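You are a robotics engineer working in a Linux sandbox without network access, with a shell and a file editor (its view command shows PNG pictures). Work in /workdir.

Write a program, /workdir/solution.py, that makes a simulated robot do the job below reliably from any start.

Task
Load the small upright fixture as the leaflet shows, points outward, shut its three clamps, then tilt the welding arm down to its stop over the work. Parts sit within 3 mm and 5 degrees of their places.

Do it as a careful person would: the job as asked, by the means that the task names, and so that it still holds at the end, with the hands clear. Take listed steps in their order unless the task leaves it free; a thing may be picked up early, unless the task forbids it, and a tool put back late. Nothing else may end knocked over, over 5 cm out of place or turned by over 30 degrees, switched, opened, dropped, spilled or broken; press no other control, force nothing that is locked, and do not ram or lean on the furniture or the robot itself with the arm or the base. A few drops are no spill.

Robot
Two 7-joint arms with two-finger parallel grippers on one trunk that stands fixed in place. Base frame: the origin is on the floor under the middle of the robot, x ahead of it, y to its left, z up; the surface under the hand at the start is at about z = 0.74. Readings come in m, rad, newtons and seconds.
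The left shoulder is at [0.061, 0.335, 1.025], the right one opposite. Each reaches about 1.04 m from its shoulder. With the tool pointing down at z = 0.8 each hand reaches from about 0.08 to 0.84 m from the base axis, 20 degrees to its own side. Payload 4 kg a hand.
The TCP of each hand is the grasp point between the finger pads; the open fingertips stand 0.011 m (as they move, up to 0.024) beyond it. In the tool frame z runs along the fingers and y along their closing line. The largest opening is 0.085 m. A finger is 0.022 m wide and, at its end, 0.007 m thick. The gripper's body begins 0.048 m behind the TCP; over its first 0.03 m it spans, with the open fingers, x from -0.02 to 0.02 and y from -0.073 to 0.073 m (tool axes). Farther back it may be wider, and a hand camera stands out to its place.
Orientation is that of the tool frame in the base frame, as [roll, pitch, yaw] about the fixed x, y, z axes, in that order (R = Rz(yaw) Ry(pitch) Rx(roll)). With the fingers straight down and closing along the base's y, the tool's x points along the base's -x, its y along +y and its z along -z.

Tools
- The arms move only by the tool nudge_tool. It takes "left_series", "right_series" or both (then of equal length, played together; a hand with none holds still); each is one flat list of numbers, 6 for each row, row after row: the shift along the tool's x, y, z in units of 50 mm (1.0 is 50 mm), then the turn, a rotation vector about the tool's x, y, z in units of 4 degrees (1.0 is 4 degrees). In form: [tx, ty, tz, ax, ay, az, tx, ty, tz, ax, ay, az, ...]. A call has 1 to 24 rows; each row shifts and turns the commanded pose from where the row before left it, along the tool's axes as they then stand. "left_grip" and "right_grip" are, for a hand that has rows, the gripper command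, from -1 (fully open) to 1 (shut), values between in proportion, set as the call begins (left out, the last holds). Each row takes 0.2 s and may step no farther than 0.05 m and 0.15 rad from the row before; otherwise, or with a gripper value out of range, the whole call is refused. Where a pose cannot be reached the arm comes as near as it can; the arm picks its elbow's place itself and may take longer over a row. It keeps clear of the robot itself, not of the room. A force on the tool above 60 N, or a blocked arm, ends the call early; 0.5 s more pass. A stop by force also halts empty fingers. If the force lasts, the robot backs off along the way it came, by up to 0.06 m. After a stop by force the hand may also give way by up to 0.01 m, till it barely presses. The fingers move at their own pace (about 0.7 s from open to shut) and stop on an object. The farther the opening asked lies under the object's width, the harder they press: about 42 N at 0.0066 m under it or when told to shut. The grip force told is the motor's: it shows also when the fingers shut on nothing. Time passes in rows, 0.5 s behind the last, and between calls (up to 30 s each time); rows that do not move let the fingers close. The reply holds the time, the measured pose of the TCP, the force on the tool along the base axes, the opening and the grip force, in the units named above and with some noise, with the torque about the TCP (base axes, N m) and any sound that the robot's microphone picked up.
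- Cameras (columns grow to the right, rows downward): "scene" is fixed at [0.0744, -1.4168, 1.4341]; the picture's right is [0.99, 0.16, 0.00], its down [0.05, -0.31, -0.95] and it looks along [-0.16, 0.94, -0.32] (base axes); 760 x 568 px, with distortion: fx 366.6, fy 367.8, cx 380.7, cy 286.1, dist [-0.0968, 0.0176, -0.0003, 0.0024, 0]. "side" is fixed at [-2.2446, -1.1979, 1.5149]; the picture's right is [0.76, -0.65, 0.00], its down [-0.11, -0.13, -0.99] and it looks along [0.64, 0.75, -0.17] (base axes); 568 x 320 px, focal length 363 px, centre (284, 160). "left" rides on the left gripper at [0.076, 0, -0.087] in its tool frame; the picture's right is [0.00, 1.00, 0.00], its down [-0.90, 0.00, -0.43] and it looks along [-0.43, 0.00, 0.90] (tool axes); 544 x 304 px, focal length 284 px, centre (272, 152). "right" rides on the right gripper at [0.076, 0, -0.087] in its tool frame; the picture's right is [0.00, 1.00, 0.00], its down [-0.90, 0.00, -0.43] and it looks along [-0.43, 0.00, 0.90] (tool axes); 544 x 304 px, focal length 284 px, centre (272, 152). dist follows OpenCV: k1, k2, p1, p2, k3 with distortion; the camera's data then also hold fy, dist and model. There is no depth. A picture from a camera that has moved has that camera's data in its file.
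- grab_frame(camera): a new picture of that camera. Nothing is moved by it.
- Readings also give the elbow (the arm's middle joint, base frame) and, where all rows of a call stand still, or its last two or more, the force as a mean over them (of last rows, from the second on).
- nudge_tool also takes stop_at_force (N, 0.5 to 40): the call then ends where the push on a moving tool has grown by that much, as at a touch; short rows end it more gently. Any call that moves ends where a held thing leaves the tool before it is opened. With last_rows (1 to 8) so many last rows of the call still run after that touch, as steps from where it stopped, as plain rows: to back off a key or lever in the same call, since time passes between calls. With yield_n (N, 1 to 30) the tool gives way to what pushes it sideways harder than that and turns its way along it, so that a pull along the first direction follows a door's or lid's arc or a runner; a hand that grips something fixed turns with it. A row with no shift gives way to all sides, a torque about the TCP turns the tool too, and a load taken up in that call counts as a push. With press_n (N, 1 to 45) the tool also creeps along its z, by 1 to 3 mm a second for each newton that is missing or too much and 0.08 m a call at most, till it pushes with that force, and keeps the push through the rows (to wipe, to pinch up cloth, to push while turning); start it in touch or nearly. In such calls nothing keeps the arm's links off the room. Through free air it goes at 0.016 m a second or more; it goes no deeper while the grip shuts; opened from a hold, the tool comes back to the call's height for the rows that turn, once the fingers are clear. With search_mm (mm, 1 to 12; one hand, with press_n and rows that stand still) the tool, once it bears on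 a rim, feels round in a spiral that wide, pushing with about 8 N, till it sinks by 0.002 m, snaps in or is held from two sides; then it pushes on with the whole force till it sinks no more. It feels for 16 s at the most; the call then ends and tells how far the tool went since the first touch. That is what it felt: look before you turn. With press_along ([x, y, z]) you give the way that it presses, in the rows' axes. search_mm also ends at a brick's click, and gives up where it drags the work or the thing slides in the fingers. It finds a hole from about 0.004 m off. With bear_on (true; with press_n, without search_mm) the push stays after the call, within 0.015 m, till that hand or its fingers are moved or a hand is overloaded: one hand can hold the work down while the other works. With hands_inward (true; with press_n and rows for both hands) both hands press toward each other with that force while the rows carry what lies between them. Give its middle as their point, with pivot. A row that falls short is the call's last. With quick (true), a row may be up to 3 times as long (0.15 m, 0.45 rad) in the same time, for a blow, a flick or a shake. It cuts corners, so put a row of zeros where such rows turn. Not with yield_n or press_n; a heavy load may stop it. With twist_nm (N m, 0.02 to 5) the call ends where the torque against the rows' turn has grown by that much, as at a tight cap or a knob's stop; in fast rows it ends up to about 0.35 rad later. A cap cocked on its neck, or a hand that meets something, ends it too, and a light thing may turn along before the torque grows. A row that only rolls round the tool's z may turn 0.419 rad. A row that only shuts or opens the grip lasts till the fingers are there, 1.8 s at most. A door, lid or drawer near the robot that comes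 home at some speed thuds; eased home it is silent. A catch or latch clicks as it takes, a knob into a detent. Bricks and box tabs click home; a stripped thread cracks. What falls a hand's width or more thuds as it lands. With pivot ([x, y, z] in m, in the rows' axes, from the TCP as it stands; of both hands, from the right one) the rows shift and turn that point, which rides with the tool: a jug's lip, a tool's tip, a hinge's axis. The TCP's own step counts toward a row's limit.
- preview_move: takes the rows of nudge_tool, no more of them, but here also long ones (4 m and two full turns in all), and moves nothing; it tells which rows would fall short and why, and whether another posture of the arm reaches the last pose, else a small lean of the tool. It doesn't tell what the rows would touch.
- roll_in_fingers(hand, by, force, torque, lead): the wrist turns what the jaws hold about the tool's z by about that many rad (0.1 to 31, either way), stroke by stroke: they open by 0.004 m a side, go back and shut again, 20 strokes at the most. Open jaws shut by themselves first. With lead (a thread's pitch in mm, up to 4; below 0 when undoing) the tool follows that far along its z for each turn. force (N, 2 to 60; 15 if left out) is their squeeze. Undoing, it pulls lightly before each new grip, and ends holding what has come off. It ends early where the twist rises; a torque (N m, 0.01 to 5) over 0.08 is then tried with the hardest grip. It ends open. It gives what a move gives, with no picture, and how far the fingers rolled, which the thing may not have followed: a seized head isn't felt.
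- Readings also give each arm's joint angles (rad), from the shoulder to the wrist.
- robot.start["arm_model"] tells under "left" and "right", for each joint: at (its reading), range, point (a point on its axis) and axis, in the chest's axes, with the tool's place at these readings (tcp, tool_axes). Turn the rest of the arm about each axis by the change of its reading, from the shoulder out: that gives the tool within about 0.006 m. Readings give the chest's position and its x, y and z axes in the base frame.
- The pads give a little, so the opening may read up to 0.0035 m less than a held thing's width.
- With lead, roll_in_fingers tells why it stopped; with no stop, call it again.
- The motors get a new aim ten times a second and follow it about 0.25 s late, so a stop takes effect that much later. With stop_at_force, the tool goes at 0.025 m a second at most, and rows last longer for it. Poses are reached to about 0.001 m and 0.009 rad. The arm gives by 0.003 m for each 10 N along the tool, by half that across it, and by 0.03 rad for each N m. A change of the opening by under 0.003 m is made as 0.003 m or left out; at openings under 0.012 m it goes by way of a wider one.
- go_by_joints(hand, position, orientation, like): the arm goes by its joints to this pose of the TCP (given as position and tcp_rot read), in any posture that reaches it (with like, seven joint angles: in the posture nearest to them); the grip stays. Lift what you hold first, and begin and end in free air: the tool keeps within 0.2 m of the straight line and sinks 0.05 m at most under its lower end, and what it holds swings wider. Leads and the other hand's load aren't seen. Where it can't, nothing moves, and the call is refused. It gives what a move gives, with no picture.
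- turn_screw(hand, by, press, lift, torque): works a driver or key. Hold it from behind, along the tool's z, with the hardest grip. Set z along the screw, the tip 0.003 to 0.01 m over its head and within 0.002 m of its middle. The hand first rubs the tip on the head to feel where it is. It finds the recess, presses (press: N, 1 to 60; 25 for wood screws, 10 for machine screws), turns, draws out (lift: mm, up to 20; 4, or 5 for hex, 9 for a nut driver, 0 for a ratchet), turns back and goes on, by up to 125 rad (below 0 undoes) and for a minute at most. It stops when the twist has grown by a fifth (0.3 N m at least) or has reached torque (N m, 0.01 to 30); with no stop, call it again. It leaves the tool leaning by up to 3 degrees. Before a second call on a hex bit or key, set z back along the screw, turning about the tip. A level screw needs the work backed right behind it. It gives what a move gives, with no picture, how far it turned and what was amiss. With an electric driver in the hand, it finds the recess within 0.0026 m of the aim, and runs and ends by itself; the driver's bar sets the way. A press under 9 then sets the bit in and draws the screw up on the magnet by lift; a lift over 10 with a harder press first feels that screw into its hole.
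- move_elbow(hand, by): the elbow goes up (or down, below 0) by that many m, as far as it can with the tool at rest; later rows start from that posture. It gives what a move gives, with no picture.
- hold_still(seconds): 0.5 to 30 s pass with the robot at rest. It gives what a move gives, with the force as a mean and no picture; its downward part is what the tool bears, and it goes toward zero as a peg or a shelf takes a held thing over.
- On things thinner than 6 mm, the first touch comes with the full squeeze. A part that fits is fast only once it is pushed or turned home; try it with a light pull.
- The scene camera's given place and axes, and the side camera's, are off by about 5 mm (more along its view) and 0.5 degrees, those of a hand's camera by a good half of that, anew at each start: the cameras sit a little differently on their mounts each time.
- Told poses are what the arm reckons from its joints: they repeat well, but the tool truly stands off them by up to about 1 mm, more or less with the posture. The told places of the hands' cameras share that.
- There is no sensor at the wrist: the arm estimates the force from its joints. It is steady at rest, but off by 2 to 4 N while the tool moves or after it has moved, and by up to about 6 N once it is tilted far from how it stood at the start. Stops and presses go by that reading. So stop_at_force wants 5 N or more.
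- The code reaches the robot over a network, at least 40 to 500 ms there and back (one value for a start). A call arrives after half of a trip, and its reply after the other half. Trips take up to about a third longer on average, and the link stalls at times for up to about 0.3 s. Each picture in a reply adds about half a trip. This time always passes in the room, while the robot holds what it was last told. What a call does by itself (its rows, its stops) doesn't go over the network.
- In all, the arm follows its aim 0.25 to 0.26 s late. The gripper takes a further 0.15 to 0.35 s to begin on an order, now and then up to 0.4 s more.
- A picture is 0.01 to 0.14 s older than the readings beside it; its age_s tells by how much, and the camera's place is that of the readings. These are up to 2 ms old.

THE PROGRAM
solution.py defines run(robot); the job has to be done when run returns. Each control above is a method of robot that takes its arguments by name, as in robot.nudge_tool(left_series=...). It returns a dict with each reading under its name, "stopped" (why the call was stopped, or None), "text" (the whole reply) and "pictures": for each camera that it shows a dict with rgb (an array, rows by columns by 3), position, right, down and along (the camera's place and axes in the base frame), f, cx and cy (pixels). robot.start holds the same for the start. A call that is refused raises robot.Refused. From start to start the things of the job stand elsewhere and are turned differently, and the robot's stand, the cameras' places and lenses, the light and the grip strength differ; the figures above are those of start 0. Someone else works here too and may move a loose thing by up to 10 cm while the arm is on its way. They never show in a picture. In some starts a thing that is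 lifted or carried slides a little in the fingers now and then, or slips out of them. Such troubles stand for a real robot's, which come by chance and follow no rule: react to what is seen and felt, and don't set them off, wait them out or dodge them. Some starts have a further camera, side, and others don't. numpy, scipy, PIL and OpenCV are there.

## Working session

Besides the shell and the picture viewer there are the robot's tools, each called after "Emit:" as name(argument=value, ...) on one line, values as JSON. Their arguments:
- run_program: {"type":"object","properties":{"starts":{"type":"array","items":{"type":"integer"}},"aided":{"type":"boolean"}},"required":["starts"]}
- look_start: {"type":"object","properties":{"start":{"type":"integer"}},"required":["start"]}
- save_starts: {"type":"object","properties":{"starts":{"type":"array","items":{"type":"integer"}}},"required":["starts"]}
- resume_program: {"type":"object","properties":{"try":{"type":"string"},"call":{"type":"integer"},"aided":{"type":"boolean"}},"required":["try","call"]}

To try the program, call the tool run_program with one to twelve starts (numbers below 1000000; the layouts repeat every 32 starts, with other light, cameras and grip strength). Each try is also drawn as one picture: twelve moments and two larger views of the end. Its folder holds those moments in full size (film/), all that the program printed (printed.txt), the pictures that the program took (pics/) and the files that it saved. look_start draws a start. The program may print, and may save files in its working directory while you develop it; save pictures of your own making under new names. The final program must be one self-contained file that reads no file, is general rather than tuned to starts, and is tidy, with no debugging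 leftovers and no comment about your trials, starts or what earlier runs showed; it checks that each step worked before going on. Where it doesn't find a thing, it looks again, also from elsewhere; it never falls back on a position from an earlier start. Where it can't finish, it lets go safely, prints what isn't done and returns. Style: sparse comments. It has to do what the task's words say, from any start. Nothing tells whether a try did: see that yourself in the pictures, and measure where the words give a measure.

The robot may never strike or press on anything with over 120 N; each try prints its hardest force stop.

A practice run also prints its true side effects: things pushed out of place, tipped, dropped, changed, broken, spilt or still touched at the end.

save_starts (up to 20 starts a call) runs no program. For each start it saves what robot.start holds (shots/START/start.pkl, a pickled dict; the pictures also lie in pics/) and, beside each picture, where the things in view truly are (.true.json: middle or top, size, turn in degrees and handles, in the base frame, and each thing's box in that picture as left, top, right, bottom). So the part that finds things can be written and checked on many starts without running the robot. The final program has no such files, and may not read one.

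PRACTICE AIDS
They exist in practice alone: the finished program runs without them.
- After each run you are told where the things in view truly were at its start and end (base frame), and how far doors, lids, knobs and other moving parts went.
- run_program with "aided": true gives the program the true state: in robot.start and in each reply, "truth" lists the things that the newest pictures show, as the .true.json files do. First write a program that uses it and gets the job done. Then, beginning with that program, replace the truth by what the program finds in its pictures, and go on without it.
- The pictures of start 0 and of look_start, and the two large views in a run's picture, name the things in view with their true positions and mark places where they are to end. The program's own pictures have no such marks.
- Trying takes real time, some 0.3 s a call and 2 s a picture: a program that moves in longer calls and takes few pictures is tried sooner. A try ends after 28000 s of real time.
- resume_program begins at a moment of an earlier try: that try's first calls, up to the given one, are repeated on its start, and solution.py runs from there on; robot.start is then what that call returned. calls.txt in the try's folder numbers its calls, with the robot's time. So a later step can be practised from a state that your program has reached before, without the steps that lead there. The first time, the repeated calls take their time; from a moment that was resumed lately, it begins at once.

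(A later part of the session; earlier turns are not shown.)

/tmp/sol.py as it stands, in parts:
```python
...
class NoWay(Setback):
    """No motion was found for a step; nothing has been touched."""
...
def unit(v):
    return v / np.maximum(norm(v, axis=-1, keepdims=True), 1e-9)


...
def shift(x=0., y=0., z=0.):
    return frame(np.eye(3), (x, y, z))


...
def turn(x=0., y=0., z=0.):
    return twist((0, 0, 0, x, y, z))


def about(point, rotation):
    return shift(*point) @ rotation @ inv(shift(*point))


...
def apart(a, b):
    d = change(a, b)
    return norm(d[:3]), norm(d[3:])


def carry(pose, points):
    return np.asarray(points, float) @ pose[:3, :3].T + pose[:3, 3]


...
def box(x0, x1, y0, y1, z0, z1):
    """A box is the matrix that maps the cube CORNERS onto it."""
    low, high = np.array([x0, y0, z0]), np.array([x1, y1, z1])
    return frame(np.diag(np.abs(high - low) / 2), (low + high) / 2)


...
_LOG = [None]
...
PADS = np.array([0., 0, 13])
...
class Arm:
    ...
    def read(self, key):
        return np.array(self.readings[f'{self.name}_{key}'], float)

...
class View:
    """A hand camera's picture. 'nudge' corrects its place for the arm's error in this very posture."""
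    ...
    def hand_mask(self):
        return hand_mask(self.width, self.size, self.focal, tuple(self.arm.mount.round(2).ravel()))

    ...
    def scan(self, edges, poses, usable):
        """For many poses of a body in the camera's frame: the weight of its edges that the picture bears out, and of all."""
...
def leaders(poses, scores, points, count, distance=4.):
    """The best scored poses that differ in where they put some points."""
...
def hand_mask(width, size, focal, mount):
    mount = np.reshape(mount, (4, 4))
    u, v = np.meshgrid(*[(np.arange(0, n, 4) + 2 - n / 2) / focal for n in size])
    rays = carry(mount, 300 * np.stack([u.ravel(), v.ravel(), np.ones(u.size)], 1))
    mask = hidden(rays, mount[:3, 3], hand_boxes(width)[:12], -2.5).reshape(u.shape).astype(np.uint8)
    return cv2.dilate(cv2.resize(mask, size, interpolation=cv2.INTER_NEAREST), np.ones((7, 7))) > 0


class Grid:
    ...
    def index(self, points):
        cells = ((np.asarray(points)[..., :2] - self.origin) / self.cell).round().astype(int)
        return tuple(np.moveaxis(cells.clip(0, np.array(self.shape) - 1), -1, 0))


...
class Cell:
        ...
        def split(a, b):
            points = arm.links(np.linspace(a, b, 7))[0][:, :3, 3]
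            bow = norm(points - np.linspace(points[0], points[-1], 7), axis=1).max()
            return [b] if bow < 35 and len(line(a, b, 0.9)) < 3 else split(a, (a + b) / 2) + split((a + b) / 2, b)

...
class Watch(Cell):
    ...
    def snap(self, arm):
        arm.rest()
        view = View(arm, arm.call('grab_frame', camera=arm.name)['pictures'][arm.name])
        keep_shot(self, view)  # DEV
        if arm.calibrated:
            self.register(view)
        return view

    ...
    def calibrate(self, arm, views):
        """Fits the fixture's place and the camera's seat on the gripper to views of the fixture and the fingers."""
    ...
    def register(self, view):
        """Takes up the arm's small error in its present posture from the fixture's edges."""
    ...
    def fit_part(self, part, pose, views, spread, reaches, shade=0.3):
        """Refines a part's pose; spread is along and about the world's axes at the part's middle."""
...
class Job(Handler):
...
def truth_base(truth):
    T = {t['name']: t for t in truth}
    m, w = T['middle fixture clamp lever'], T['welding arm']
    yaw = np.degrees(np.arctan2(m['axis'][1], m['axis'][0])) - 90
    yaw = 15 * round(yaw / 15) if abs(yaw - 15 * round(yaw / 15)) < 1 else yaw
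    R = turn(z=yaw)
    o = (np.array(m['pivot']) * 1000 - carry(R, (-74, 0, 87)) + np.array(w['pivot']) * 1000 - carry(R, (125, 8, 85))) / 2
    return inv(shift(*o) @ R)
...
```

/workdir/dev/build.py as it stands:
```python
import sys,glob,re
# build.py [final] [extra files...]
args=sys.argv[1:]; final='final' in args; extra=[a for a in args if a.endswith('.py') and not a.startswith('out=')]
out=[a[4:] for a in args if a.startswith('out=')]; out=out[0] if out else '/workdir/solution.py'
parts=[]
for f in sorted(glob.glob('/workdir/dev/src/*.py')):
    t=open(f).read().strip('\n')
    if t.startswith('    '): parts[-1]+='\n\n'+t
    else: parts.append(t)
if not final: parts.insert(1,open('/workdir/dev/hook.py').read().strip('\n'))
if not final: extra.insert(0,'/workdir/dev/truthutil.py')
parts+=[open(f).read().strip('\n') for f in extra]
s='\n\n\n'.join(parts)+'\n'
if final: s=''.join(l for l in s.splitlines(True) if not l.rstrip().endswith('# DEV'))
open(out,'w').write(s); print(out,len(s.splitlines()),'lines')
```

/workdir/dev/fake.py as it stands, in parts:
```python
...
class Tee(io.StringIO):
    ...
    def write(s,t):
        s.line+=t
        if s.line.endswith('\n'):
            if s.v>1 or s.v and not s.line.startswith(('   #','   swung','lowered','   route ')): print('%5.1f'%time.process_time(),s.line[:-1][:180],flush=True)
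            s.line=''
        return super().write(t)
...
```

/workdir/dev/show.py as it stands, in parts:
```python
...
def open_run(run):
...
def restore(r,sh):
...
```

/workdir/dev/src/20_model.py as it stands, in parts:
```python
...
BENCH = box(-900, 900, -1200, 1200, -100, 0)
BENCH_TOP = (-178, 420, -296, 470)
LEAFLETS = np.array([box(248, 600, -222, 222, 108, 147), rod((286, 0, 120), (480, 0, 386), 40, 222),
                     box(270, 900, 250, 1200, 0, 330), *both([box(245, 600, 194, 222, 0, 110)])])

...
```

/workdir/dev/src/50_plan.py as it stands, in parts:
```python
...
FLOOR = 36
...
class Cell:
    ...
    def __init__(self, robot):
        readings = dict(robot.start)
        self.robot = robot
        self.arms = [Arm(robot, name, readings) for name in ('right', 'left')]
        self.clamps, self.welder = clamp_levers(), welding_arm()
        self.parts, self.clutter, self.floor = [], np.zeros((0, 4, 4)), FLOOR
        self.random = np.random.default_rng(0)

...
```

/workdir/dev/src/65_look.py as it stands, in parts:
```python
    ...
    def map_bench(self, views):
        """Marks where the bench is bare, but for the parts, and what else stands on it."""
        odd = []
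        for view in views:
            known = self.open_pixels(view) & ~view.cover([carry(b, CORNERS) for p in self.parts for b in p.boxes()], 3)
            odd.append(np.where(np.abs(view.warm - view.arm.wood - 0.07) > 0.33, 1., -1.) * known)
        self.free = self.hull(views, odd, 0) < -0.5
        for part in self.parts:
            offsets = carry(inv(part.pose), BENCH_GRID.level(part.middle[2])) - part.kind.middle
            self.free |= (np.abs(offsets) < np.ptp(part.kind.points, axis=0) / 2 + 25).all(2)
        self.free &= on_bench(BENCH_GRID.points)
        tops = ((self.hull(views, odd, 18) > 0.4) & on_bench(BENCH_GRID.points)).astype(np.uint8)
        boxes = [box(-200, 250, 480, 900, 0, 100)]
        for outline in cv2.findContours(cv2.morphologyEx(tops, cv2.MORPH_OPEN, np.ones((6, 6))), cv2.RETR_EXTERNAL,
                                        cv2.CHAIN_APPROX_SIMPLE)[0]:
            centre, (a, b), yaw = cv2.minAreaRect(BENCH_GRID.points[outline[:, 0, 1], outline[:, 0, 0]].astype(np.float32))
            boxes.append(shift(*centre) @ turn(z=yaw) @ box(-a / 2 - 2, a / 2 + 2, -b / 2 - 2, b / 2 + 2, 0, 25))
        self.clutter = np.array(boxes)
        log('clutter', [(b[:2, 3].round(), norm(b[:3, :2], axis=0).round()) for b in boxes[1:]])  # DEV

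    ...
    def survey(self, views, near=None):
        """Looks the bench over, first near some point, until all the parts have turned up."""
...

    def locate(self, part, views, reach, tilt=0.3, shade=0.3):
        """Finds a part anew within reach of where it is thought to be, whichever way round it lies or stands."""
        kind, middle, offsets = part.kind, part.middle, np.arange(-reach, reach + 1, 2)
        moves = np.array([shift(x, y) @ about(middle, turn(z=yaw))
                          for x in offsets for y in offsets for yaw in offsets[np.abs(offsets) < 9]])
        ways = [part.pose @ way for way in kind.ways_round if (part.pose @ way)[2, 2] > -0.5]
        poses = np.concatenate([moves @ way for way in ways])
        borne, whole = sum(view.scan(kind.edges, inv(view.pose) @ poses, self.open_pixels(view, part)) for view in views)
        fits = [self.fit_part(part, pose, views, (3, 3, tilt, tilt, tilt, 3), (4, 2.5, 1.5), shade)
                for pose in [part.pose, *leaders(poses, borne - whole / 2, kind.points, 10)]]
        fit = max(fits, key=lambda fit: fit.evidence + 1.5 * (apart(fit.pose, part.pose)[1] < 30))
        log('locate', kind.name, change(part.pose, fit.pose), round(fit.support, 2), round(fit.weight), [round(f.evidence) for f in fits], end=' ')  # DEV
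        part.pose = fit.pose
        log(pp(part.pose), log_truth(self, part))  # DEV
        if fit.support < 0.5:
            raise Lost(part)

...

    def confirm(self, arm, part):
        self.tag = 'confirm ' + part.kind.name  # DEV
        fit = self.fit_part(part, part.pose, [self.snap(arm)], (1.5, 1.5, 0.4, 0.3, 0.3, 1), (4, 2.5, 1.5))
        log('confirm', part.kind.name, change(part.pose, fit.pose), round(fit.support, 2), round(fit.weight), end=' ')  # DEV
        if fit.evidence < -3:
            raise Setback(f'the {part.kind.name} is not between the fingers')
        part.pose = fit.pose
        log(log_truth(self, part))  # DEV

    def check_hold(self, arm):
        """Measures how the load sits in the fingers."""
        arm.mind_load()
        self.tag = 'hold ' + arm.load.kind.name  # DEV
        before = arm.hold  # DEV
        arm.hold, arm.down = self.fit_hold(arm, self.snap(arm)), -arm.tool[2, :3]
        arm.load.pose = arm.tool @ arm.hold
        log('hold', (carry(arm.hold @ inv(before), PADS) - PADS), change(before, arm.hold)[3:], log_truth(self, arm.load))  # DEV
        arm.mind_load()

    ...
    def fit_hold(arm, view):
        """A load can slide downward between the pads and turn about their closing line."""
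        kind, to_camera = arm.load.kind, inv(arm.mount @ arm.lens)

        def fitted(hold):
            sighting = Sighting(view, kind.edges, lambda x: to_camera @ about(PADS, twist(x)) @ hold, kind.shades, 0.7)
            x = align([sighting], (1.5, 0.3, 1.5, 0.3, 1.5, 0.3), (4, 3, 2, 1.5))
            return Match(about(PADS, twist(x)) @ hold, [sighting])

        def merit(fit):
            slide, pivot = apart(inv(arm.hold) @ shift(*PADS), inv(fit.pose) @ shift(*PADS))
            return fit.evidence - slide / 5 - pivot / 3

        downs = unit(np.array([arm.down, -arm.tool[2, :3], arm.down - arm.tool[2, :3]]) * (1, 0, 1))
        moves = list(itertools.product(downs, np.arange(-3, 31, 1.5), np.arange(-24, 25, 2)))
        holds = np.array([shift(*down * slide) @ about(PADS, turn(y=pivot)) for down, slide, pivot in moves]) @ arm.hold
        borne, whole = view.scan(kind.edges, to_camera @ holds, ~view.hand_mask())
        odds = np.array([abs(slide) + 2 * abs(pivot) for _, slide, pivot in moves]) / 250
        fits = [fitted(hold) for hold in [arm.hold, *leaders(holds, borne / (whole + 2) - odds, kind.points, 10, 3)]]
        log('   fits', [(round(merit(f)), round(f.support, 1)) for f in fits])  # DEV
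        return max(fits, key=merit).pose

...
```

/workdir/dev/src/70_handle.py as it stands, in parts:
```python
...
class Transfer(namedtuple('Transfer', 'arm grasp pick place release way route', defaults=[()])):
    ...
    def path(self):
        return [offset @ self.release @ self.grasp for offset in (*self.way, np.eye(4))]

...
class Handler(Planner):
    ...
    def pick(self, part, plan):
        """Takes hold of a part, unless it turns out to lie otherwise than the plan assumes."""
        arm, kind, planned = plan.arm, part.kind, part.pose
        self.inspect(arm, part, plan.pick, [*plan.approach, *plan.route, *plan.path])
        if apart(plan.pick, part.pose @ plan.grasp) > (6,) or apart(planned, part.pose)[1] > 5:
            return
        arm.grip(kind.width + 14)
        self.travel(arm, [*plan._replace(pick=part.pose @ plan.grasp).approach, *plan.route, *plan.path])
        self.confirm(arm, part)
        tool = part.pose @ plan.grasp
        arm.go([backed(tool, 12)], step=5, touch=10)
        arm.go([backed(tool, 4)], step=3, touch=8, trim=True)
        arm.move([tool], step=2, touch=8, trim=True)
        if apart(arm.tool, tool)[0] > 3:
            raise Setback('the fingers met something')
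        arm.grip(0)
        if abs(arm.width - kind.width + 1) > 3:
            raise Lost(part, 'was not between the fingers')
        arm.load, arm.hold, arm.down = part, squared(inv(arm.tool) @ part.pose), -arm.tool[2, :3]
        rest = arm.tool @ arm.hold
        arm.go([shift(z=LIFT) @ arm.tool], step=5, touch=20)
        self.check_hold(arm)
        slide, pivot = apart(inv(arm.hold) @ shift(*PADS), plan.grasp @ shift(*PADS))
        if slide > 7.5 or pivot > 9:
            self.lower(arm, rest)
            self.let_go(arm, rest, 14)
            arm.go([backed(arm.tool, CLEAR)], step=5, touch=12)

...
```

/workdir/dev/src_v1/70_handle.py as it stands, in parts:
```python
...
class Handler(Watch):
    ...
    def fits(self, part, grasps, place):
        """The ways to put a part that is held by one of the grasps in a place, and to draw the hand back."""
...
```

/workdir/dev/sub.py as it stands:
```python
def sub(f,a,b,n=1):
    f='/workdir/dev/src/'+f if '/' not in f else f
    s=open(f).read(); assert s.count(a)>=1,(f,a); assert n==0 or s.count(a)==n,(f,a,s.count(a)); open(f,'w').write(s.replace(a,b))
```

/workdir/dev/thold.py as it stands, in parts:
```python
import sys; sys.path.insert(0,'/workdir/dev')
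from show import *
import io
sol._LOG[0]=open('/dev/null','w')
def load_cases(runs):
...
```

```bash
cd /workdir && export OMP_NUM_THREADS=1 OPENBLAS_NUM_THREADS=1 && cat > /tmp/e.py <<'EOF'
import sys,re; sys.path.insert(0,'/workdir/dev')
from sub import sub
sub('65_look.py',"""        moves = list(itertools.product(downs, np.arange(-3, 31, 1.5), np.arange(-24, 25, 2)))
        holds = np.array([shift(*down * slide) @ about(PADS, turn(y=pivot)) for down, slide, pivot in moves]) @ arm.hold
        borne, whole = view.scan(kind.edges, to_camera @ holds, ~view.hand_mask())
        odds = np.array([abs(slide) + 2 * abs(pivot) for _, slide, pivot in moves]) / 250
""","""        slides = np.array([down * slide + np.cross(down, (0, side, 0))
                           for down in downs for slide in np.arange(-3, 31, 1.5) for side in (-3.6, -1.8, 0, 1.8, 3.6)])
        pivots = np.arange(-24, 25, 2)
        holds = np.array([shift(*slide) for slide in slides])[:, None] @ [about(PADS, turn(y=a)) @ arm.hold for a in pivots]
        holds, odds = holds.reshape(-1, 4, 4), np.add.outer(norm(slides, axis=1), 2 * np.abs(pivots)).ravel() / 200
        borne, whole = view.scan(kind.edges, to_camera @ holds, ~view.hand_mask())
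""")
sub('65_look.py','''    def locate(self, part, views, reach, tilt=0.3, shade=0.3):
        """Finds a part anew within reach of where it is thought to be, whichever way round it lies or stands."""
''','''    def locate(self, part, views, reach, tilt=0.3, shade=0.3, glimpse=False):
        """Finds a part anew within reach of where it is thought to be; unless it is a glimpse, whichever way round."""
''')
sub('65_look.py',"for way in kind.ways_round if","for way in kind.ways_round[:1 if glimpse else None] if")
sub('65_look.py',"""        fits = [self.fit_part(part, pose, views, (3, 3, tilt, tilt, tilt, 3), (4, 2.5, 1.5), shade)
                for pose in [part.pose, *leaders(poses, borne - whole / 2, kind.points, 10)]]
        fit = max(fits, key=lambda fit: fit.evidence + 1.5 * (apart(fit.pose, part.pose)[1] < 30))
""","""        fits = [self.fit_part(part, pose, views, (reach / 4, reach / 4, tilt, tilt, tilt, reach / 4), (4, 2.5, 1.5), shade)
                for pose in [part.pose, *leaders(poses, borne - whole / 2, kind.points, 10)]]
        fit = max(fits, key=lambda fit: fit.evidence + 1.5 * (apart(fit.pose, part.pose)[1] < 30)
                  - 3 * norm(carry(fit.pose, kind.middle) - middle) / reach)
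""")
sub('65_look.py',"        if fit.support < 0.5:\n","        if fit.evidence < -3 if glimpse else fit.support < 0.5:\n")
s=open('/workdir/dev/src/65_look.py').read()
a=s.index("    def confirm("); b=s.index("    def check_hold(")
open('/workdir/dev/src/65_look.py','w').write(s[:a]+s[b:])
sub('70_handle.py',"        self.confirm(arm, part)\n","        self.tag = 'confirm ' + kind.name  # DEV\n        self.locate(part, [self.snap(arm)], 6, glimpse=True)\n")
EOF
python /tmp/e.py; cat > dev/tloc.py <<'EOF'
import sys; sys.path.insert(0,'/workdir/dev')
from show import *
import io
for run in sys.argv[1:]:
    r,shots=open_run(run); B=truth_base(r.start['truth'])
    for k,sh in enumerate(shots):
        t=sh['tag'].split()
        if not t or t[0] not in('inspect','confirm','settle'): continue
        sol._LOG[0]=open('/dev/null','w'); j,arm,v=restore(r,sh); j.register(v)
        c=[p for p in j.parts if p.kind.name.split()[0]==t[1] and bool(p.slot)==(t[0]=='settle')]
        if not c: continue
        ax=v.pose; p=min(c,key=lambda p:np.arccos(unit(carry(inv(ax),p.middle))@unit(np.array([0,-.12,1.]))))
        sol._LOG[0]=buf=io.StringIO(); t0=time.time()
        try: j.locate(p,[v],*{'inspect':(12,),'confirm':(6,.3,.3,True),'settle':(4,1,.7)}[t[0]]); res=''
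        except Lost: res='LOST'
        print(run[-7:],k,t[0][:4],buf.getvalue().strip()[7:].replace('  ',' '),res,'%.1fs'%(time.time()-t0))
EOF
(timeout 500 python -W ignore dev/thold.py runs/010_start3 runs/010_start5 > /tmp/h.txt &); timeout 500 python -W ignore dev/tloc.py runs/010_start12 runs/010_start5 | cut -c1-230; cut -c1-150 /tmp/h.txt
```

```text
start12 4 insp foot [ 0.07 -0.11 -0.15 -0.02 -0.  0.08] 1.0 71 [36, 36, 30, 30, 26, 25, 30, 31, 34, -5, -8] [ -99.3 -137.5  -0.2] [-0.  0. 35.1] ERR [-0.3 -0.5 -0.2 0.1 0. ]  0.4s
start12 5 conf foot [ 0.01 0.22 -0.15 0.02 -0.  -0.04] 0.98 50 [24, 24, 19, 21, 7, 21, 10, 7, 1, -1, -1] [ -99.4 -137.3  -0.3] [ 0. 0. 35.] ERR [-0.4 -0.3 -0.3 0.  0. ]  0.2s
start12 11 insp foot [-0.47 0.15 -0.21 -0.  -0.03 0.37] 0.96 88 [40, 40, 40, 40, 40, 40, 40, -1, 40, -4, -3] [ 37.2 -244.7  -0.2] [ 0. -0. 78.] ERR [-0.8 -0.7 -0.2 -0.  0. ]  0.4s
start12 12 conf foot [ 0.41 -0.23 -0.16 0.03 -0.  -0.01] 1.0 54 [27, 27, 25, 23, 20, 9, 21, 10, 4, 10, 2] [ 37.5 -244.3  -0.4] [ 0. -0. 78.2] ERR [-0.5 -0.4 -0.4 0.2 0. ]  0.3s
start12 17 sett foot [-0.  0.66 -0.01 0.06 0.  0.16] 1.0 3 [2, 1, 0, 1, -2, -5, -6, 2, 0, 2, 0] [ -0.8 -75.6 28.8] [-0.4 0. 90.1] ERR [-0.9 -0.6 -1.2 0.1 0. ]  0.2s
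start12 18 insp upright [ 0.1 -1.06 -0.18 -0.3 -0.03 -0.08] 0.78 78 [21, 21, 19, 20, 21, 19, 22, 19, 18, 19, 4] [-13.4 240.4 12.2] [-46.8 89.9 -61.2] ERR [-0.4 0.7 0.3 -0.3 90. ]  0.8s
start12 19 conf upright [-0.01 -0.15 0.3  0.34 0.  -0.02] 0.97 26 [12, 12, 12, 11, 11, 11, 13, 12, 10, 10, 13] [-13. 240.8 12.2] [-12.6 89.9 -27.1] ERR [-0.  0.7 0.3 -0.5 90. ]  0.4s
start12 22 insp upright [ 0.13 -1.1  0.24 -0.71 -0.08 -0.16] 0.79 81 [24, 24, 20, 18, 24, 20, 17, 17, 13, 13, 14] [-104.4 303.6  12.3] [-73.4 89.8 -66. ] ERR [-0.3 0.5 0.4 0.4 90. ]  0.7s
start12 23 conf upright [-0.  0.32 0.24 0.18 0.01 -0.03] 0.91 27 [11, 11, 12, 12, 11, 12, 10, 11, 12, 11, 11] [-104.7 304.3  12.3] [-82.4 89.8 -75.2] ERR [-0.5 0.8 0.4 0.2 90. ]  0.4s
start12 27 insp upright [-3.65 -0.11 -0.04 0.08 -0.02 -0.39] 0.92 45 [6, 18, 19, -1, 0, 1, 2, -2, 19, 1, 4] [186.8 135.8 -1. ] [ 0.1  0.3 -60.4] ERR [ 0.  0.3 -1.1 -0.4 0. ]  0.4s
start12 28 conf upright [-1.79 0.37 0.08 0.02 -0.1  0.28] 0.89 64 [25, 24, 13, 20, 15, 14, 11, -1, 2, -1, -7] [186.4 136.8 -0.9] [ 0.  0.2 -59.9] ERR [-0.5 1.5 -1.  0.1 0. ]  0.3s
start12 33 insp upright [ 0.07 -1.66 -0.13 -0.22 -0.02 -0.07] 0.79 78 [22, 23, 20, 20, 20, 21, 19, 17, 21, 18, 18] [-13.4 240.6 12.3] [-47.4 89.9 -61.7] ERR [-0.4 0.8 0.3 -0.4 90. ]  0.7s
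start12 34 conf upright [ 0.03 -0.76 0.83 0.36 -0.02 -0.04] 1.0 26 [12, 12, 12, 11, 11, 11, 11, 12, 13, 12, 10] [-12.5 240.4 12.1] [ 6.8 89.9 -7.7] ERR [ 0.5 0.5 0.3 -0.4 90. ]  0.4s
start12 36 insp upright [ 0.08 -0.73 0.6  0.02 -0.04 -0.05] 0.79 76 [21, 21, 21, 21, 22, 21, 21, 19, 21, 19, 21] [-12.8 240.9 10. ] [-80.8 89.6 -95.4] ERR [ 1.2 -0.3 -1.9 0.4 90. ]  0.7s
start12 37 conf upright [ 0.  -0.73 0.21 -0.04 0.01 -0.02] 0.82 26 [8, 7, 7, 8, 7, 8, 6, 6, 6, 7, 7] [-12.3 241.5  9.9] [-73.5 89.6 -88.2] ERR [ 1.6 0.1 -1.9 0.2 90. ]  0.4s
start12 40 sett upright [ 1.22 -0.29 0.12 0.02 0.17 -0.08] 0.9 46 [18, 11, 11, 12, 12, 0, 0, 11, 7, 10, 6] [ -1.2 -75.7 34.4] [ 0.1  0. 179.7] ERR [-0.2 0.4 -1.7 -0.3 0. ]  0.3s
start12 41 insp upright [-6.39 -0.4 -0.11 -0.07 -0.02 2.59] 0.86 53 [8, 18, 17, 15, 18, 8, 17, 1, 19, 3, 18] [136.7 202.4  2.8] [ 0.  0.7 -57.5] ERR [-0.7 2.5 2.6 2.5 0. ]  0.5s
start12 42 conf upright [-2.45 1.04 -0.12 0.07 -0.02 2.17] 0.83 64 [4, 21, 13, 4, -1, 2, 3, 6, 2, -7, -5] [137.7 202.5  2.6] [ 0.2  0.6 -58. ] ERR [-0.1 2.6 2.5 2.  0. ]  0.3s
_start5 4 insp foot [-0.25 -0.25 -0.11 0.01 -0.01 -0.22] 1.0 71 [36, 36, 36, 36, 34, 36, 36, 36, 36, 36, 34] [-107.5 -156.1  -0.1] [ 0. -0. 62.6] ERR [ 0.5 -1.1 -0.1 -0.4 0. ]  0.3s
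_start5 5 conf foot [ 0.64 -1.35 -0.17 0.03 -0.  0.24] 0.8 59 [18, 17, 13, 14, 14, 9, -3, 4, -2, -3, 1] [-106. -155.9  -0.3] [ 0. -0. 62.8] ERR [ 2. -0.9 -0.3 -0.2 0. ]  0.2s
_start5 10 insp foot [ 0.3 -0.39 0.05 0.01 -0.04 0.56] 1.0 63 [32, 32, 32, 32, 32, 32, 32, 2, 32, 32, 32] [ 190.1 -225.   0.1] [ 0. -0. 69.] ERR [0.1 0. 0.1 0. 0. ]  0.3s
_start5 11 conf foot [ 0.66 -0.09 0.05 0.02 -0.06 -0.09] 1.0 50 [25, 25, 22, 25, 12, 14, 22, 4, 6, -8, -3] [ 190.2 -224.3  0.1] [ 0. -0.1 68.8] ERR [ 0.2 0.7 0.1 -0.2 0. ]  0.2s
_start5 16 sett foot [-0.6  0.75 0.55 0.09 -0.02 0.2 ] 1.0 8 [4, -1, -3, -1, -3, -6, -7, 4, 2, 2, -2] [ -0.5 -76.1 29.8] [-0.6 -0.2 90.2] ERR [-0.6 -1.2 -0.2 0.2 0. ]  0.2s
_start5 17 insp upright [ 0.05 -0.99 -1.28 -0.4 -0.04 0. ] 0.8 56 [16, 17, 13, 14, 17, 15, 16, 13, 11, 12, 6] [-80.9 222.5 12.1] [-6.6 89.9 -6.1] ERR [-1.  0.1 0.2 0.4 90. ]  0.6s
_start5 18 conf upright [ 0.03 0.33 0.19 0.17 -0.01 -0.03] 0.91 26 [10, 10, 10, 9, 10, 9, 10, 9, 10, 9, 10] [-80.9 222.7 12.1] [-37.7 89.9 -37.6] ERR [-1. -0.1 0.2 0.1 90. ]  0.3s
_start5 22 insp upright [-3.07 0.12 -0.01 0.02 0.03 -0.12] 0.85 45 [3, 15, 15, 2, 8, 0, -3, 2, 1, 4, -1] [ 156. -127.9  1. ] [ 0.2 -0.2 89.9] ERR [ 0.3 0.8 0.9 -0.1 0. ]  0.4s
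_start5 23 conf upright [-0.19 0.39 -0.08 0.13 -0.01 -0.35] 0.85 62 [22, 22, 7, 5, 0, 9, 9, 15, -7, -5, -2] [ 155.9 -127.5  0.9] [ 0.2 -0.2 88.5] ERR [ 0.2 1.1 0.8 -1.5 0. ]  0.3s
_start5 29 insp upright [ 0.17 -2.27 -0.65 -0.53 -0.09 0.04] 0.89 84 [25, 28, 29, 25, 21, 22, 12, 21, 33, 31, 20] [-138.  311.9  12.1] [-1.5 89.9 -3.4] ERR [-0.2 -1.2 0.2 0.1 90. ]  0.7s
_start5 30 conf upright [ 0.03 0.38 0.34 -0.04 -0.  -0.04] 0.95 27 [12, 12, 12, 11, 10, 12, 11, 11, 12, 12, 12] [-137.6 313.2  12.1] [-78.5 89.8 -80.5] ERR [ 0.3 0.  0.2 0. 90. ]  0.4s
_start5 34 insp upright [-5.34 -0.96 0.  -0.04 -0.02 1.53] 0.91 56 [8, 20, 23, 20, 12, 18, 4, 7, 5, 10, 1] [-20.6 281.9  0.3] [ -0.1 -0.1 -88.3] ERR [0.5 0.1 0.2 1.7 0. ]  0.5s
_start5 35 conf upright [-0.73 0.1 -0.02 0.05 -0.1 -0.6 ] 0.89 64 [25, 25, 3, 0, 3, 3, 7, 2, -2, -4, -10] [-20.4 281.3  0.3] [ -0.  -0.2 -90.2] ERR [ 0.6 -0.4 0.2 -0.2 0. ]  0.3s
_start3 6 foot      moved [1.4 0.  1.3] err [ 1.1 -0.8 -0.1] tilt 4/0 [(13, 1.0), (13, 1. | [0. 2. 2. 0. 8.]
_start3 7 foot      moved [-0.4 -0.   0.7] err [ 2.1 -0.6 -0.7] tilt 3/0 [(14, 1.0), (12, 0. | [0. 7. 3. 0. 8.]
_start3 8 foot      moved [ 0.3  0.  -1. ] err [ 2.1  0.2 -0.2] tilt 3/0 [(13, 0.9), (13, 0. | [1. 2. 2. 1. 4.]
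_start3 12 foot      moved [ 1.9 -0.1  4.3] err [-0.6  0.4 -0.8] tilt 0/0 [(-13, 0.1), (14, 1 | [1. 1. 0. 1. 6.]
_start3 13 foot      moved [-0.1 -0.1  0.4] err [-1.   1.1 -0.8] tilt 20/20 [(14, 1.0), (14, 1. | [0. 1. 1. 1. 6.]
_start3 14 foot      moved [-0.4 -0.1  1. ] err [-0.3  1.6 -0.3] tilt 0/1 [(13, 1.0), (14, 1. | [1. 1. 2. 1. 9.]
_start3 15 foot      moved [-0.  -0.1  0. ] err [-0.   1.2 -0.3] tilt 0/0 [(14, 1.0), (13, 1. | [1. 1. 0. 1. 1.]
_start5 6 foot      moved [-0.7 -0.   0.9] err [ 2.1  0.5 -2.3] tilt 1/0 [(14, 1.0), (14, 1. | [1. 2. 4. 3. 4.]
```

```bash
cd /workdir && export OMP_NUM_THREADS=1 OPENBLAS_NUM_THREADS=1 && cat > /tmp/e.py <<'EOF'
import sys,re; sys.path.insert(0,'/workdir/dev')
from sub import sub
sub('65_look.py',"            return fit.evidence - slide / 5 - pivot / 3\n","            return fit.evidence - slide / 5 - pivot / 3 + 2 * (fit is fits[0])\n")
EOF
python /tmp/e.py; cat dev/lg.sh; timeout 200 python -W ignore dev/fake.py 3; python dev/build.py
```

```text
#!/bin/bash
# lg.sh folder : condensed log
grep -vE "hold_ |^   shot|^register|   cand|grab |go_by|^   #.*nudge" $1/log.txt | cut -c1-${2:-170}
3 parts 5 t=566 calls=231 swings=35 pics=52 cpu=47 l> r> l_ l> l_ l> l> 
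/workdir/solution.py 2095 lines
```

Emit:
run_program(starts=[1,3,8,12], aided=true)

```text
start 1: the program crashed; ended at 57 s after 18 calls; force stops 0; side effects: none; picture: runs/012_start1/film.png
truly, at the start (base frame, m): spigot foot middle [0.351, -0.346, 0.751], turned 37.0 degrees; pointed upright middle [0.358, 0.114, 0.752], turned -87.0 degrees; spigot foot middle [0.556, -0.221, 0.751], turned 10.0 degrees; pointed upright middle [0.366, 0.191, 0.752], turned -103.0 degrees; short cross tube middle [0.283, 0.012, 0.75], turned -98.0 degrees; right fixture clamp plunger middle [0.386, -0.212, 0.892], slid to 0.0121 (shut -0.001, open 0.014); welding arm middle [0.509, -0.087, 0.932], turned to 0.0 degrees (shut 0.0, open 50.0); right fixture clamp lever middle [0.345, -0.229, 0.892], turned to 98.0 degrees (shut 0.0, open 98.0); left fixture clamp lever middle [0.345, 0.039, 0.892], turned to 98.0 degrees (shut 0.0, open 98.0); left fixture clamp plunger middle [0.386, 0.023, 0.892], slid to 0.0121 (shut -0.001, open 0.014); middle fixture clamp lever middle [0.326, -0.095, 0.862], turned to 98.0 degrees (shut 0.0, open 98.0); leaflet middle [0.744, -0.095, 1.013], turned -90.0 degrees; middle fixture clamp plunger middle [0.342, -0.095, 0.822], slid to 0.0121 (shut -0.001, open 0.014)
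truly, at the end (base frame, m): spigot foot middle [0.351, -0.346, 0.751], turned 37.0 degrees; pointed upright middle [0.358, 0.114, 0.752], turned -87.0 degrees; spigot foot middle [0.556, -0.221, 0.751], turned 10.0 degrees; pointed upright middle [0.366, 0.191, 0.752], turned -103.0 degrees; short cross tube middle [0.283, 0.012, 0.75], turned -98.0 degrees; right fixture clamp lever middle [0.345, -0.229, 0.892], turned to 98.0 degrees (shut 0.0, open 98.0); right fixture clamp plunger middle [0.386, -0.212, 0.892], slid to 0.0121 (shut -0.001, open 0.014); welding arm middle [0.509, -0.087, 0.932], turned to 0.0 degrees (shut 0.0, open 50.0); middle fixture clamp lever middle [0.326, -0.095, 0.862], turned to 98.0 degrees (shut 0.0, open 98.0); middle fixture clamp plunger middle [0.342, -0.095, 0.822], slid to 0.0121 (shut -0.001, open 0.014); locating peg middle [0.305, 0.735, 0.772], turned -90.0 degrees; left fixture clamp plunger middle [0.386, 0.023, 0.892], slid to 0.0121 (shut -0.001, open 0.014); leaflet middle [0.744, -0.095, 1.013], turned -90.0 degrees; locating peg middle [0.353, 0.735, 0.772], turned -90.0 degrees
truly, parts that move: right fixture clamp plunger slides from -1 (shut) to 14 (open) mm: 12.1 at the start, 12.1 to 12.1 on the way, 12.1 at the end; welding arm turns from 0 (shut) to 50 (open) degrees: 0 at the start, 0 to 0 on the way, 0 at the end; right fixture clamp lever turns from 0 (shut) to 98 (open) degrees: 98 at the start, 98 to 98 on the way, 98 at the end; left fixture clamp lever turns from 0 (shut) to 98 (open) degrees: 98 at the start, 98 to 98 on the way, 98 at the end; left fixture clamp plunger slides from -1 (shut) to 14 (open) mm: 12.1 at the start, 12.1 to 12.1 on the way, 12.1 at the end; middle fixture clamp lever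 turns from 0 (shut) to 98 (open) degrees: 98 at the start, 98 to 98 on the way, 98 at the end; middle fixture clamp plunger slides from -1 (shut) to 14 (open) mm: 12.1 at the start, 12.1 to 12.1 on the way, 12.1 at the end
Traceback (most recent call last):
  File "solution.py", line 2062, in run
    job.work()
    ~~~~~~~~^^
  File "solution.py", line 2028, in work
    self.survey(views)
    ~~~~~~~~~~~^^^^^^^
  File "solution.py", line 1416, in survey
    self.adopt(self.find_lying(views, self.missing()))
    ~~~~~~~~~~^^^^^^^^^^^^^^^^^^^^^^^^^^^^^^^^^^^^^^^^
  File "solution.py", line 1406, in adopt
    self.clutter = self.clutter[gaps(self.clutter, part.boxes(), 1) > -4]
                                ~~~~^^^^^^^^^^^^^^^^^^^^^^^^^^^^^^^
  File "solution.py", line 133, in gaps
    return least.reshape(len(boxes), -1).min(1)
           ~~~~~~~~~~~~~^^^^^^^^^^^^^^^^
ValueError: cannot reshape array of size 0 into shape (0,newaxis)

start 3: the program crashed; ended at 58 s after 20 calls; force stops 0; side effects: none; picture: runs/012_start3/film.png
truly, at the start (base frame, m): spigot foot middle [0.354, -0.252, 0.751], turned 50.0 degrees; pointed upright middle [0.398, 0.162, 0.752], turned -87.0 degrees; spigot foot middle [0.578, -0.215, 0.751], turned -45.0 degrees; pointed upright middle [0.444, 0.241, 0.752], turned -98.0 degrees; short cross tube middle [0.324, -0.004, 0.75], turned 82.0 degrees; right fixture clamp plunger middle [0.436, -0.162, 0.892], slid to 0.0121 (shut -0.001, open 0.014); left fixture clamp plunger middle [0.436, 0.073, 0.892], slid to 0.0121 (shut -0.001, open 0.014); left fixture clamp lever middle [0.395, 0.089, 0.892], turned to 98.0 degrees (shut 0.0, open 98.0); right fixture clamp lever middle [0.395, -0.179, 0.892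], turned to 98.0 degrees (shut 0.0, open 98.0); welding arm middle [0.559, -0.037, 0.932], turned to 0.0 degrees (shut 0.0, open 50.0); middle fixture clamp lever middle [0.376, -0.045, 0.862], turned to 98.0 degrees (shut 0.0, open 98.0); middle fixture clamp plunger middle [0.392, -0.045, 0.822], slid to 0.0121 (shut -0.001, open 0.014); leaflet middle [0.794, -0.045, 1.013], turned -90.0 degrees; clamp bridge middle [0.415, 0.338, 0.748], turned -90.0 degrees; star nut middle [0.535, 0.33, 0.751], turned -90.0 degrees; clamp bridge middle [0.415, 0.395, 0.748], turned -90.0 degrees
truly, at the end (base frame, m): spigot foot middle [0.354, -0.252, 0.751], turned 50.0 degrees; pointed upright middle [0.398, 0.162, 0.752], turned -87.0 degrees; spigot foot middle [0.578, -0.215, 0.751], turned -45.0 degrees; pointed upright middle [0.444, 0.241, 0.752], turned -98.0 degrees; short cross tube middle [0.324, -0.004, 0.75], turned 82.0 degrees; right fixture clamp lever middle [0.395, -0.179, 0.892], turned to 98.0 degrees (shut 0.0, open 98.0); right fixture clamp plunger middle [0.436, -0.162, 0.892], slid to 0.0121 (shut -0.001, open 0.014); welding arm middle [0.559, -0.037, 0.932], turned to 0.0 degrees (shut 0.0, open 50.0); middle fixture clamp lever middle [0.376, -0.045, 0.862], turned to 98.0 degrees (shut 0.0, open 98.0); middle fixture clamp plunger middle [0.392, -0.045, 0.822], slid to 0.0121 (shut -0.001, open 0.014); left fixture clamp plunger middle [0.436, 0.073, 0.892], slid to 0.0121 (shut -0.001, open 0.014); leaflet middle [0.794, -0.045, 1.013], turned -90.0 degrees
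truly, parts that move: right fixture clamp plunger slides from -1 (shut) to 14 (open) mm: 12.1 at the start, 12.1 to 12.1 on the way, 12.1 at the end; left fixture clamp plunger slides from -1 (shut) to 14 (open) mm: 12.1 at the start, 12.1 to 12.1 on the way, 12.1 at the end; left fixture clamp lever turns from 0 (shut) to 98 (open) degrees: 98 at the start, 98 to 98 on the way, 98 at the end; right fixture clamp lever turns from 0 (shut) to 98 (open) degrees: 98 at the start, 98 to 98 on the way, 98 at the end; welding arm turns from 0 (shut) to 50 (open) degrees: 0 at the start, 0 to 0 on the way, 0 at the end; middle fixture clamp lever turns from 0 (shut) to 98 (open) degrees: 98 at the start, 98 to 98 on the way, 98 at the end; middle fixture clamp plunger slides from -1 (shut) to 14 (open) mm: 12.1 at the start, 12.1 to 12.1 on the way, 12.1 at the end
Traceback (most recent call last):
  File "solution.py", line 2062, in run
    job.work()
    ~~~~~~~~^^
  File "solution.py", line 2028, in work
    self.survey(views)
    ~~~~~~~~~~~^^^^^^^
  File "solution.py", line 1416, in survey
    self.adopt(self.find_lying(views, self.missing()))
    ~~~~~~~~~~^^^^^^^^^^^^^^^^^^^^^^^^^^^^^^^^^^^^^^^^
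  File "solution.py", line 1406, in adopt
    self.clutter = self.clutter[gaps(self.clutter, part.boxes(), 1) > -4]
                                ~~~~^^^^^^^^^^^^^^^^^^^^^^^^^^^^^^^
  File "solution.py", line 133, in gaps
    return least.reshape(len(boxes), -1).min(1)
           ~~~~~~~~~~~~~^^^^^^^^^^^^^^^^
ValueError: cannot reshape array of size 0 into shape (0,newaxis)

start 8: the program crashed; ended at 79 s after 25 calls; force stops 0; side effects: none; picture: runs/012_start8/film.png
truly, at the start (base frame, m): spigot foot middle [0.284, -0.188, 0.751], turned -113.0 degrees; pointed upright middle [0.658, 0.086, 0.752], turned -140.0 degrees; spigot foot middle [0.416, -0.284, 0.751], turned 38.0 degrees; pointed upright middle [0.814, 0.048, 0.752], turned -123.0 degrees; short cross tube middle [0.441, -0.011, 0.75], turned -122.0 degrees; right fixture clamp plunger middle [0.441, -0.176, 0.892], slid to 0.0121 (shut -0.001, open 0.014); right fixture clamp lever middle [0.4, -0.159, 0.892], turned to 98.0 degrees (shut 0.0, open 98.0); left fixture clamp lever middle [0.59, 0.031, 0.892], turned to 98.0 degrees (shut 0.0, open 98.0); welding arm middle [0.617, -0.174, 0.932], turned to 0.0 degrees (shut 0.0, open 50.0); middle fixture clamp lever middle [0.482, -0.05, 0.862], turned to 98.0 degrees (shut 0.0, open 98.0); middle fixture clamp plunger middle [0.493, -0.062, 0.822], slid to 0.0121 (shut -0.001, open 0.014); leaflet middle [0.777, -0.346, 1.013], turned -135.0 degrees
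truly, at the end (base frame, m): spigot foot middle [0.284, -0.188, 0.751], turned -113.0 degrees; pointed upright middle [0.658, 0.086, 0.752], turned -140.0 degrees; spigot foot middle [0.416, -0.284, 0.751], turned 38.0 degrees; pointed upright middle [0.814, 0.048, 0.752], turned -123.0 degrees; short cross tube middle [0.441, -0.011, 0.75], turned -122.0 degrees; right fixture clamp lever middle [0.4, -0.159, 0.892], turned to 98.0 degrees (shut 0.0, open 98.0); right fixture clamp plunger middle [0.441, -0.176, 0.892], slid to 0.0121 (shut -0.001, open 0.014); welding arm middle [0.617, -0.174, 0.932], turned to 0.0 degrees (shut 0.0, open 50.0); middle fixture clamp lever middle [0.482, -0.05, 0.862], turned to 98.0 degrees (shut 0.0, open 98.0); middle fixture clamp plunger middle [0.493, -0.062, 0.822], slid to 0.0121 (shut -0.001, open 0.014); left fixture clamp plunger middle [0.607, -0.009, 0.892], slid to 0.0121 (shut -0.001, open 0.014); leaflet middle [0.777, -0.346, 1.013], turned -135.0 degrees
truly, parts that move: right fixture clamp plunger slides from -1 (shut) to 14 (open) mm: 12.1 at the start, 12.1 to 12.1 on the way, 12.1 at the end; right fixture clamp lever turns from 0 (shut) to 98 (open) degrees: 98 at the start, 98 to 98 on the way, 98 at the end; left fixture clamp lever turns from 0 (shut) to 98 (open) degrees: 98 at the start, 98 to 98 on the way, 98 at the end; welding arm turns from 0 (shut) to 50 (open) degrees: 0 at the start, 0 to 0 on the way, 0 at the end; middle fixture clamp lever turns from 0 (shut) to 98 (open) degrees: 98 at the start, 98 to 98 on the way, 98 at the end; middle fixture clamp plunger slides from -1 (shut) to 14 (open) mm: 12.1 at the start, 12.1 to 12.1 on the way, 12.1 at the end; left fixture clamp plunger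 slides from -1 (shut) to 14 (open) mm: 12.1 at the start, 12.1 to 12.1 on the way, 12.1 at the end
Traceback (most recent call last):
  File "solution.py", line 2062, in run
    job.work()
    ~~~~~~~~^^
  File "solution.py", line 2028, in work
    self.survey(views)
    ~~~~~~~~~~~^^^^^^^
  File "solution.py", line 1416, in survey
    self.adopt(self.find_lying(views, self.missing()))
    ~~~~~~~~~~^^^^^^^^^^^^^^^^^^^^^^^^^^^^^^^^^^^^^^^^
  File "solution.py", line 1406, in adopt
    self.clutter = self.clutter[gaps(self.clutter, part.boxes(), 1) > -4]
                                ~~~~^^^^^^^^^^^^^^^^^^^^^^^^^^^^^^^
  File "solution.py", line 133, in gaps
    return least.reshape(len(boxes), -1).min(1)
           ~~~~~~~~~~~~~^^^^^^^^^^^^^^^^
ValueError: cannot reshape array of size 0 into shape (0,newaxis)

start 12: the program crashed; ended at 91 s after 29 calls; force stops 0; side effects: none; picture: runs/012_start12/film.png
truly, at the start (base frame, m): spigot foot middle [0.336, -0.132, 0.751], turned 35.0 degrees; pointed upright middle [0.511, 0.222, 0.752], turned -104.0 degrees; spigot foot middle [0.473, -0.239, 0.751], turned -12.0 degrees; pointed upright middle [0.422, 0.32, 0.752], turned -83.0 degrees; short cross tube middle [0.342, 0.129, 0.75], turned 81.0 degrees; right fixture clamp plunger middle [0.436, -0.112, 0.892], slid to 0.0121 (shut -0.001, open 0.014); right fixture clamp lever middle [0.395, -0.129, 0.892], turned to 98.0 degrees (shut 0.0, open 98.0); welding arm middle [0.559, 0.013, 0.932], turned to 0.0 degrees (shut 0.0, open 50.0); left fixture clamp lever middle [0.395, 0.139, 0.892], turned to 98.0 degrees (shut 0.0, open 98.0); middle fixture clamp lever middle [0.376, 0.005, 0.862], turned to 98.0 degrees (shut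 0.0, open 98.0); left fixture clamp plunger middle [0.436, 0.123, 0.892], slid to 0.0121 (shut -0.001, open 0.014); middle fixture clamp plunger middle [0.392, 0.005, 0.822], slid to 0.0121 (shut -0.001, open 0.014); leaflet middle [0.794, 0.005, 1.013], turned -90.0 degrees; clamp bridge middle [0.415, 0.388, 0.748], turned -90.0 degrees; star nut middle [0.535, 0.38, 0.751], turned -90.0 degrees; clamp bridge middle [0.415, 0.445, 0.748], turned -90.0 degrees
truly, at the end (base frame, m): spigot foot middle [0.336, -0.132, 0.751], turned 35.0 degrees; pointed upright middle [0.511, 0.222, 0.752], turned -104.0 degrees; spigot foot middle [0.473, -0.239, 0.751], turned -12.0 degrees; pointed upright middle [0.422, 0.32, 0.752], turned -83.0 degrees; short cross tube middle [0.342, 0.129, 0.75], turned 81.0 degrees; right fixture clamp lever middle [0.395, -0.129, 0.892], turned to 98.0 degrees (shut 0.0, open 98.0); right fixture clamp plunger middle [0.436, -0.112, 0.892], slid to 0.0121 (shut -0.001, open 0.014); welding arm middle [0.559, 0.013, 0.932], turned to 0.0 degrees (shut 0.0, open 50.0); middle fixture clamp lever middle [0.376, 0.005, 0.862], turned to 98.0 degrees (shut 0.0, open 98.0); middle fixture clamp plunger middle [0.392, 0.005, 0.822], slid to 0.0121 (shut -0.001, open 0.014); left fixture clamp plunger middle [0.436, 0.123, 0.892], slid to 0.0121 (shut -0.001, open 0.014); leaflet middle [0.794, 0.005, 1.013], turned -90.0 degrees
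truly, parts that move: right fixture clamp plunger slides from -1 (shut) to 14 (open) mm: 12.1 at the start, 12.1 to 12.1 on the way, 12.1 at the end; right fixture clamp lever turns from 0 (shut) to 98 (open) degrees: 98 at the start, 98 to 98 on the way, 98 at the end; welding arm turns from 0 (shut) to 50 (open) degrees: 0 at the start, 0 to 0 on the way, 0 at the end; left fixture clamp lever turns from 0 (shut) to 98 (open) degrees: 98 at the start, 98 to 98 on the way, 98 at the end; middle fixture clamp lever turns from 0 (shut) to 98 (open) degrees: 98 at the start, 98 to 98 on the way, 98 at the end; left fixture clamp plunger slides from -1 (shut) to 14 (open) mm: 12.1 at the start, 12.1 to 12.1 on the way, 12.1 at the end; middle fixture clamp plunger slides from -1 (shut) to 14 (open) mm: 12.1 at the start, 12.1 to 12.1 on the way, 12.1 at the end
Traceback (most recent call last):
  File "solution.py", line 2062, in run
    job.work()
    ~~~~~~~~^^
  File "solution.py", line 2028, in work
    self.survey(views)
    ~~~~~~~~~~~^^^^^^^
  File "solution.py", line 1416, in survey
    self.adopt(self.find_lying(views, self.missing()))
    ~~~~~~~~~~^^^^^^^^^^^^^^^^^^^^^^^^^^^^^^^^^^^^^^^^
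  File "solution.py", line 1406, in adopt
    self.clutter = self.clutter[gaps(self.clutter, part.boxes(), 1) > -4]
                                ~~~~^^^^^^^^^^^^^^^^^^^^^^^^^^^^^^^
  File "solution.py", line 133, in gaps
    return least.reshape(len(boxes), -1).min(1)
           ~~~~~~~~~~~~~^^^^^^^^^^^^^^^^
ValueError: cannot reshape array of size 0 into shape (0,newaxis)
```

```bash
cd /workdir && export OMP_NUM_THREADS=1 OPENBLAS_NUM_THREADS=1 && cat > /tmp/e.py <<'EOF'
import sys,re; sys.path.insert(0,'/workdir/dev')
from sub import sub
sub('50_plan.py',"[], np.zeros((0, 4, 4)), FLOOR","[], np.array([BEYOND]), FLOOR")
sub('65_look.py',"boxes = [box(-200, 250, 480, 900, 0, 100)]","boxes = [BEYOND]")
sub('20_model.py',"BENCH_TOP = (-178, 420, -296, 470)\n","BENCH_TOP = (-178, 420, -296, 470)\nBEYOND = box(-200, 250, 480, 900, 0, 100)\n")
EOF
python /tmp/e.py; cat > dev/tsurvey.py <<'EOF'
import sys; sys.path.insert(0,'/workdir/dev')
from show import *
for run in sys.argv[1:]:
    r,shots=open_run(run); j=Job(r); views=[View(a,r.start['pictures'][a.name]) for a in j.arms]
    for a in j.arms: a.base=a.mean_base=shots[-1]['base']
    own=[s for s in shots if s['tag']=='']
    for s in own:
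        a=j.arms[s['hand']=='left']; a.readings.update(s['last']); a.readings['truth']=r.start['truth']; views.append(View(a,s['pic']))
    for a in j.arms[::-1]: j.calibrate(a,[v for v in views if v.arm is a])
    j.arms_in_use=list(j.arms)
    def no(*a,**k): raise NoWay('x')
    j.look=no
    try: j.survey(views)
    except Missing as e: print(e)
    j.map_bench(views)
EOF
timeout 300 python -W ignore dev/tsurvey.py runs/012_start8 runs/012_start12 | grep -v cand | cut -c1-200; python - <<'EOF'
import sys; sys.path.insert(0,'/workdir/dev')
from show import *
import glob,os
for d in sorted(glob.glob('/workdir/runs/0*')):
    if not os.path.exists(d+'/shots.pkl'): continue
    st,shots=pickle.load(open(d+'/shots.pkl','rb'))
    print(d[-11:],[(k,s['tag']) for k,s in enumerate(shots) if s['tag'].startswith(('after','before','check'))])
EOF
```

```text
calibrate left 0 0.95 [-0.03 -0.08  0.01 -0.03  0.01 -0.01] [-0.59 -0.61  4.74 -0.07  0.42  0.15] [(100, 0.96), (100, 0.98), (100, 0.99), (362, 0.96), (382, 0.94), (265, 0.93)]
calibrate right 0 0.94 [-0.71  0.41  0.08  0.05  0.05  0.02] [ 1.55  3.8   2.25 -0.24  0.05 -0.13] [(96, 0.96), (96, 0.94), (96, 0.98), (317, 0.98), (387, 0.91), (282, 0.92)]
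part foot [-101.2 -236.9   -0.1] [-0.   0.  21.3] ERR [ 0.3 -0.1 -0.1 -0.7  0. ]
part foot [  60.5 -211.8   -0. ] [ 0.  -0.  83.3] ERR [ 0.7 -0.5 -0.   0.3  0. ]
part upright [ 15.  286.2  12.4] [-13.9  89.9  -2.2] ERR [-1.5 -0.1  0.5 -0.3 90. ]
part cross tube [-115.6   -1.2    9.9] [  -0.    -0.  -166.7] ERR [-0.  -0.6 -0.1  0.3  0. ]
part upright [-122.4  228.7   12.1] [11.9 89.9  7.1] ERR [-0.1 -0.5  0.2  0.2 90. ]
clutter [(array([415.,  89.]), array([7., 7.])), (array([396., 206.]), array([24., 22.])), (array([310., 227.]), array([13., 14.])), (array([348., 448.]), array([24., 74.])), (array([102., 444.]), arr
calibrate left 0 0.91 [-0.06  0.02 -0.07  0.    0.02 -0.  ] [ 0.06 -0.61  1.55  0.25 -0.2  -0.1 ] [(96, 0.95), (96, 0.96), (96, 0.96), (392, 0.87), (359, 0.9), (268, 0.93)]
calibrate right 0 0.95 [ 0.85 -1.62  0.05 -0.01 -0.02 -0.08] [-0.88  1.15  0.77  0.19 -0.04 -0.14] [(96, 0.97), (96, 0.93), (96, 0.97), (505, 0.95), (368, 0.94), (269, 0.94)]
part foot [ -99.5 -137.4   -0. ] [ 0.  0. 35.] ERR [-0.5 -0.4 -0.  -0.   0. ]
part foot [  37.4 -244.3   -0. ] [ 0.   0.  78.6] ERR [-0.6 -0.3 -0.   0.6  0. ]
part upright [-104.4  303.4   12.2] [-40.4  89.9 -33. ] ERR [-0.2  0.2  0.2  0.3 90. ]
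part upright [-13.2 240.9  11.9] [35.4 89.9 20.8] ERR [-0.3  0.7  0.  -0.6 90. ]
part cross tube [-93.4 123.5   9.9] [  0.    0.  170.8] ERR [-0.4 -0.5 -0.1 -0.2  0. ]
clutter [(array([415., 128.]), array([10.,  7.])), (array([412., -18.]), array([124.,  10.])), (array([348., 446.]), array([26., 74.])), (array([ 99., 439.]), array([11., 11.])), (array([-20., 438.]),Traceback (most recent call last):
  File "<stdin>", line 6, in <module>
ValueError: too many values to unpack (expected 2)
```

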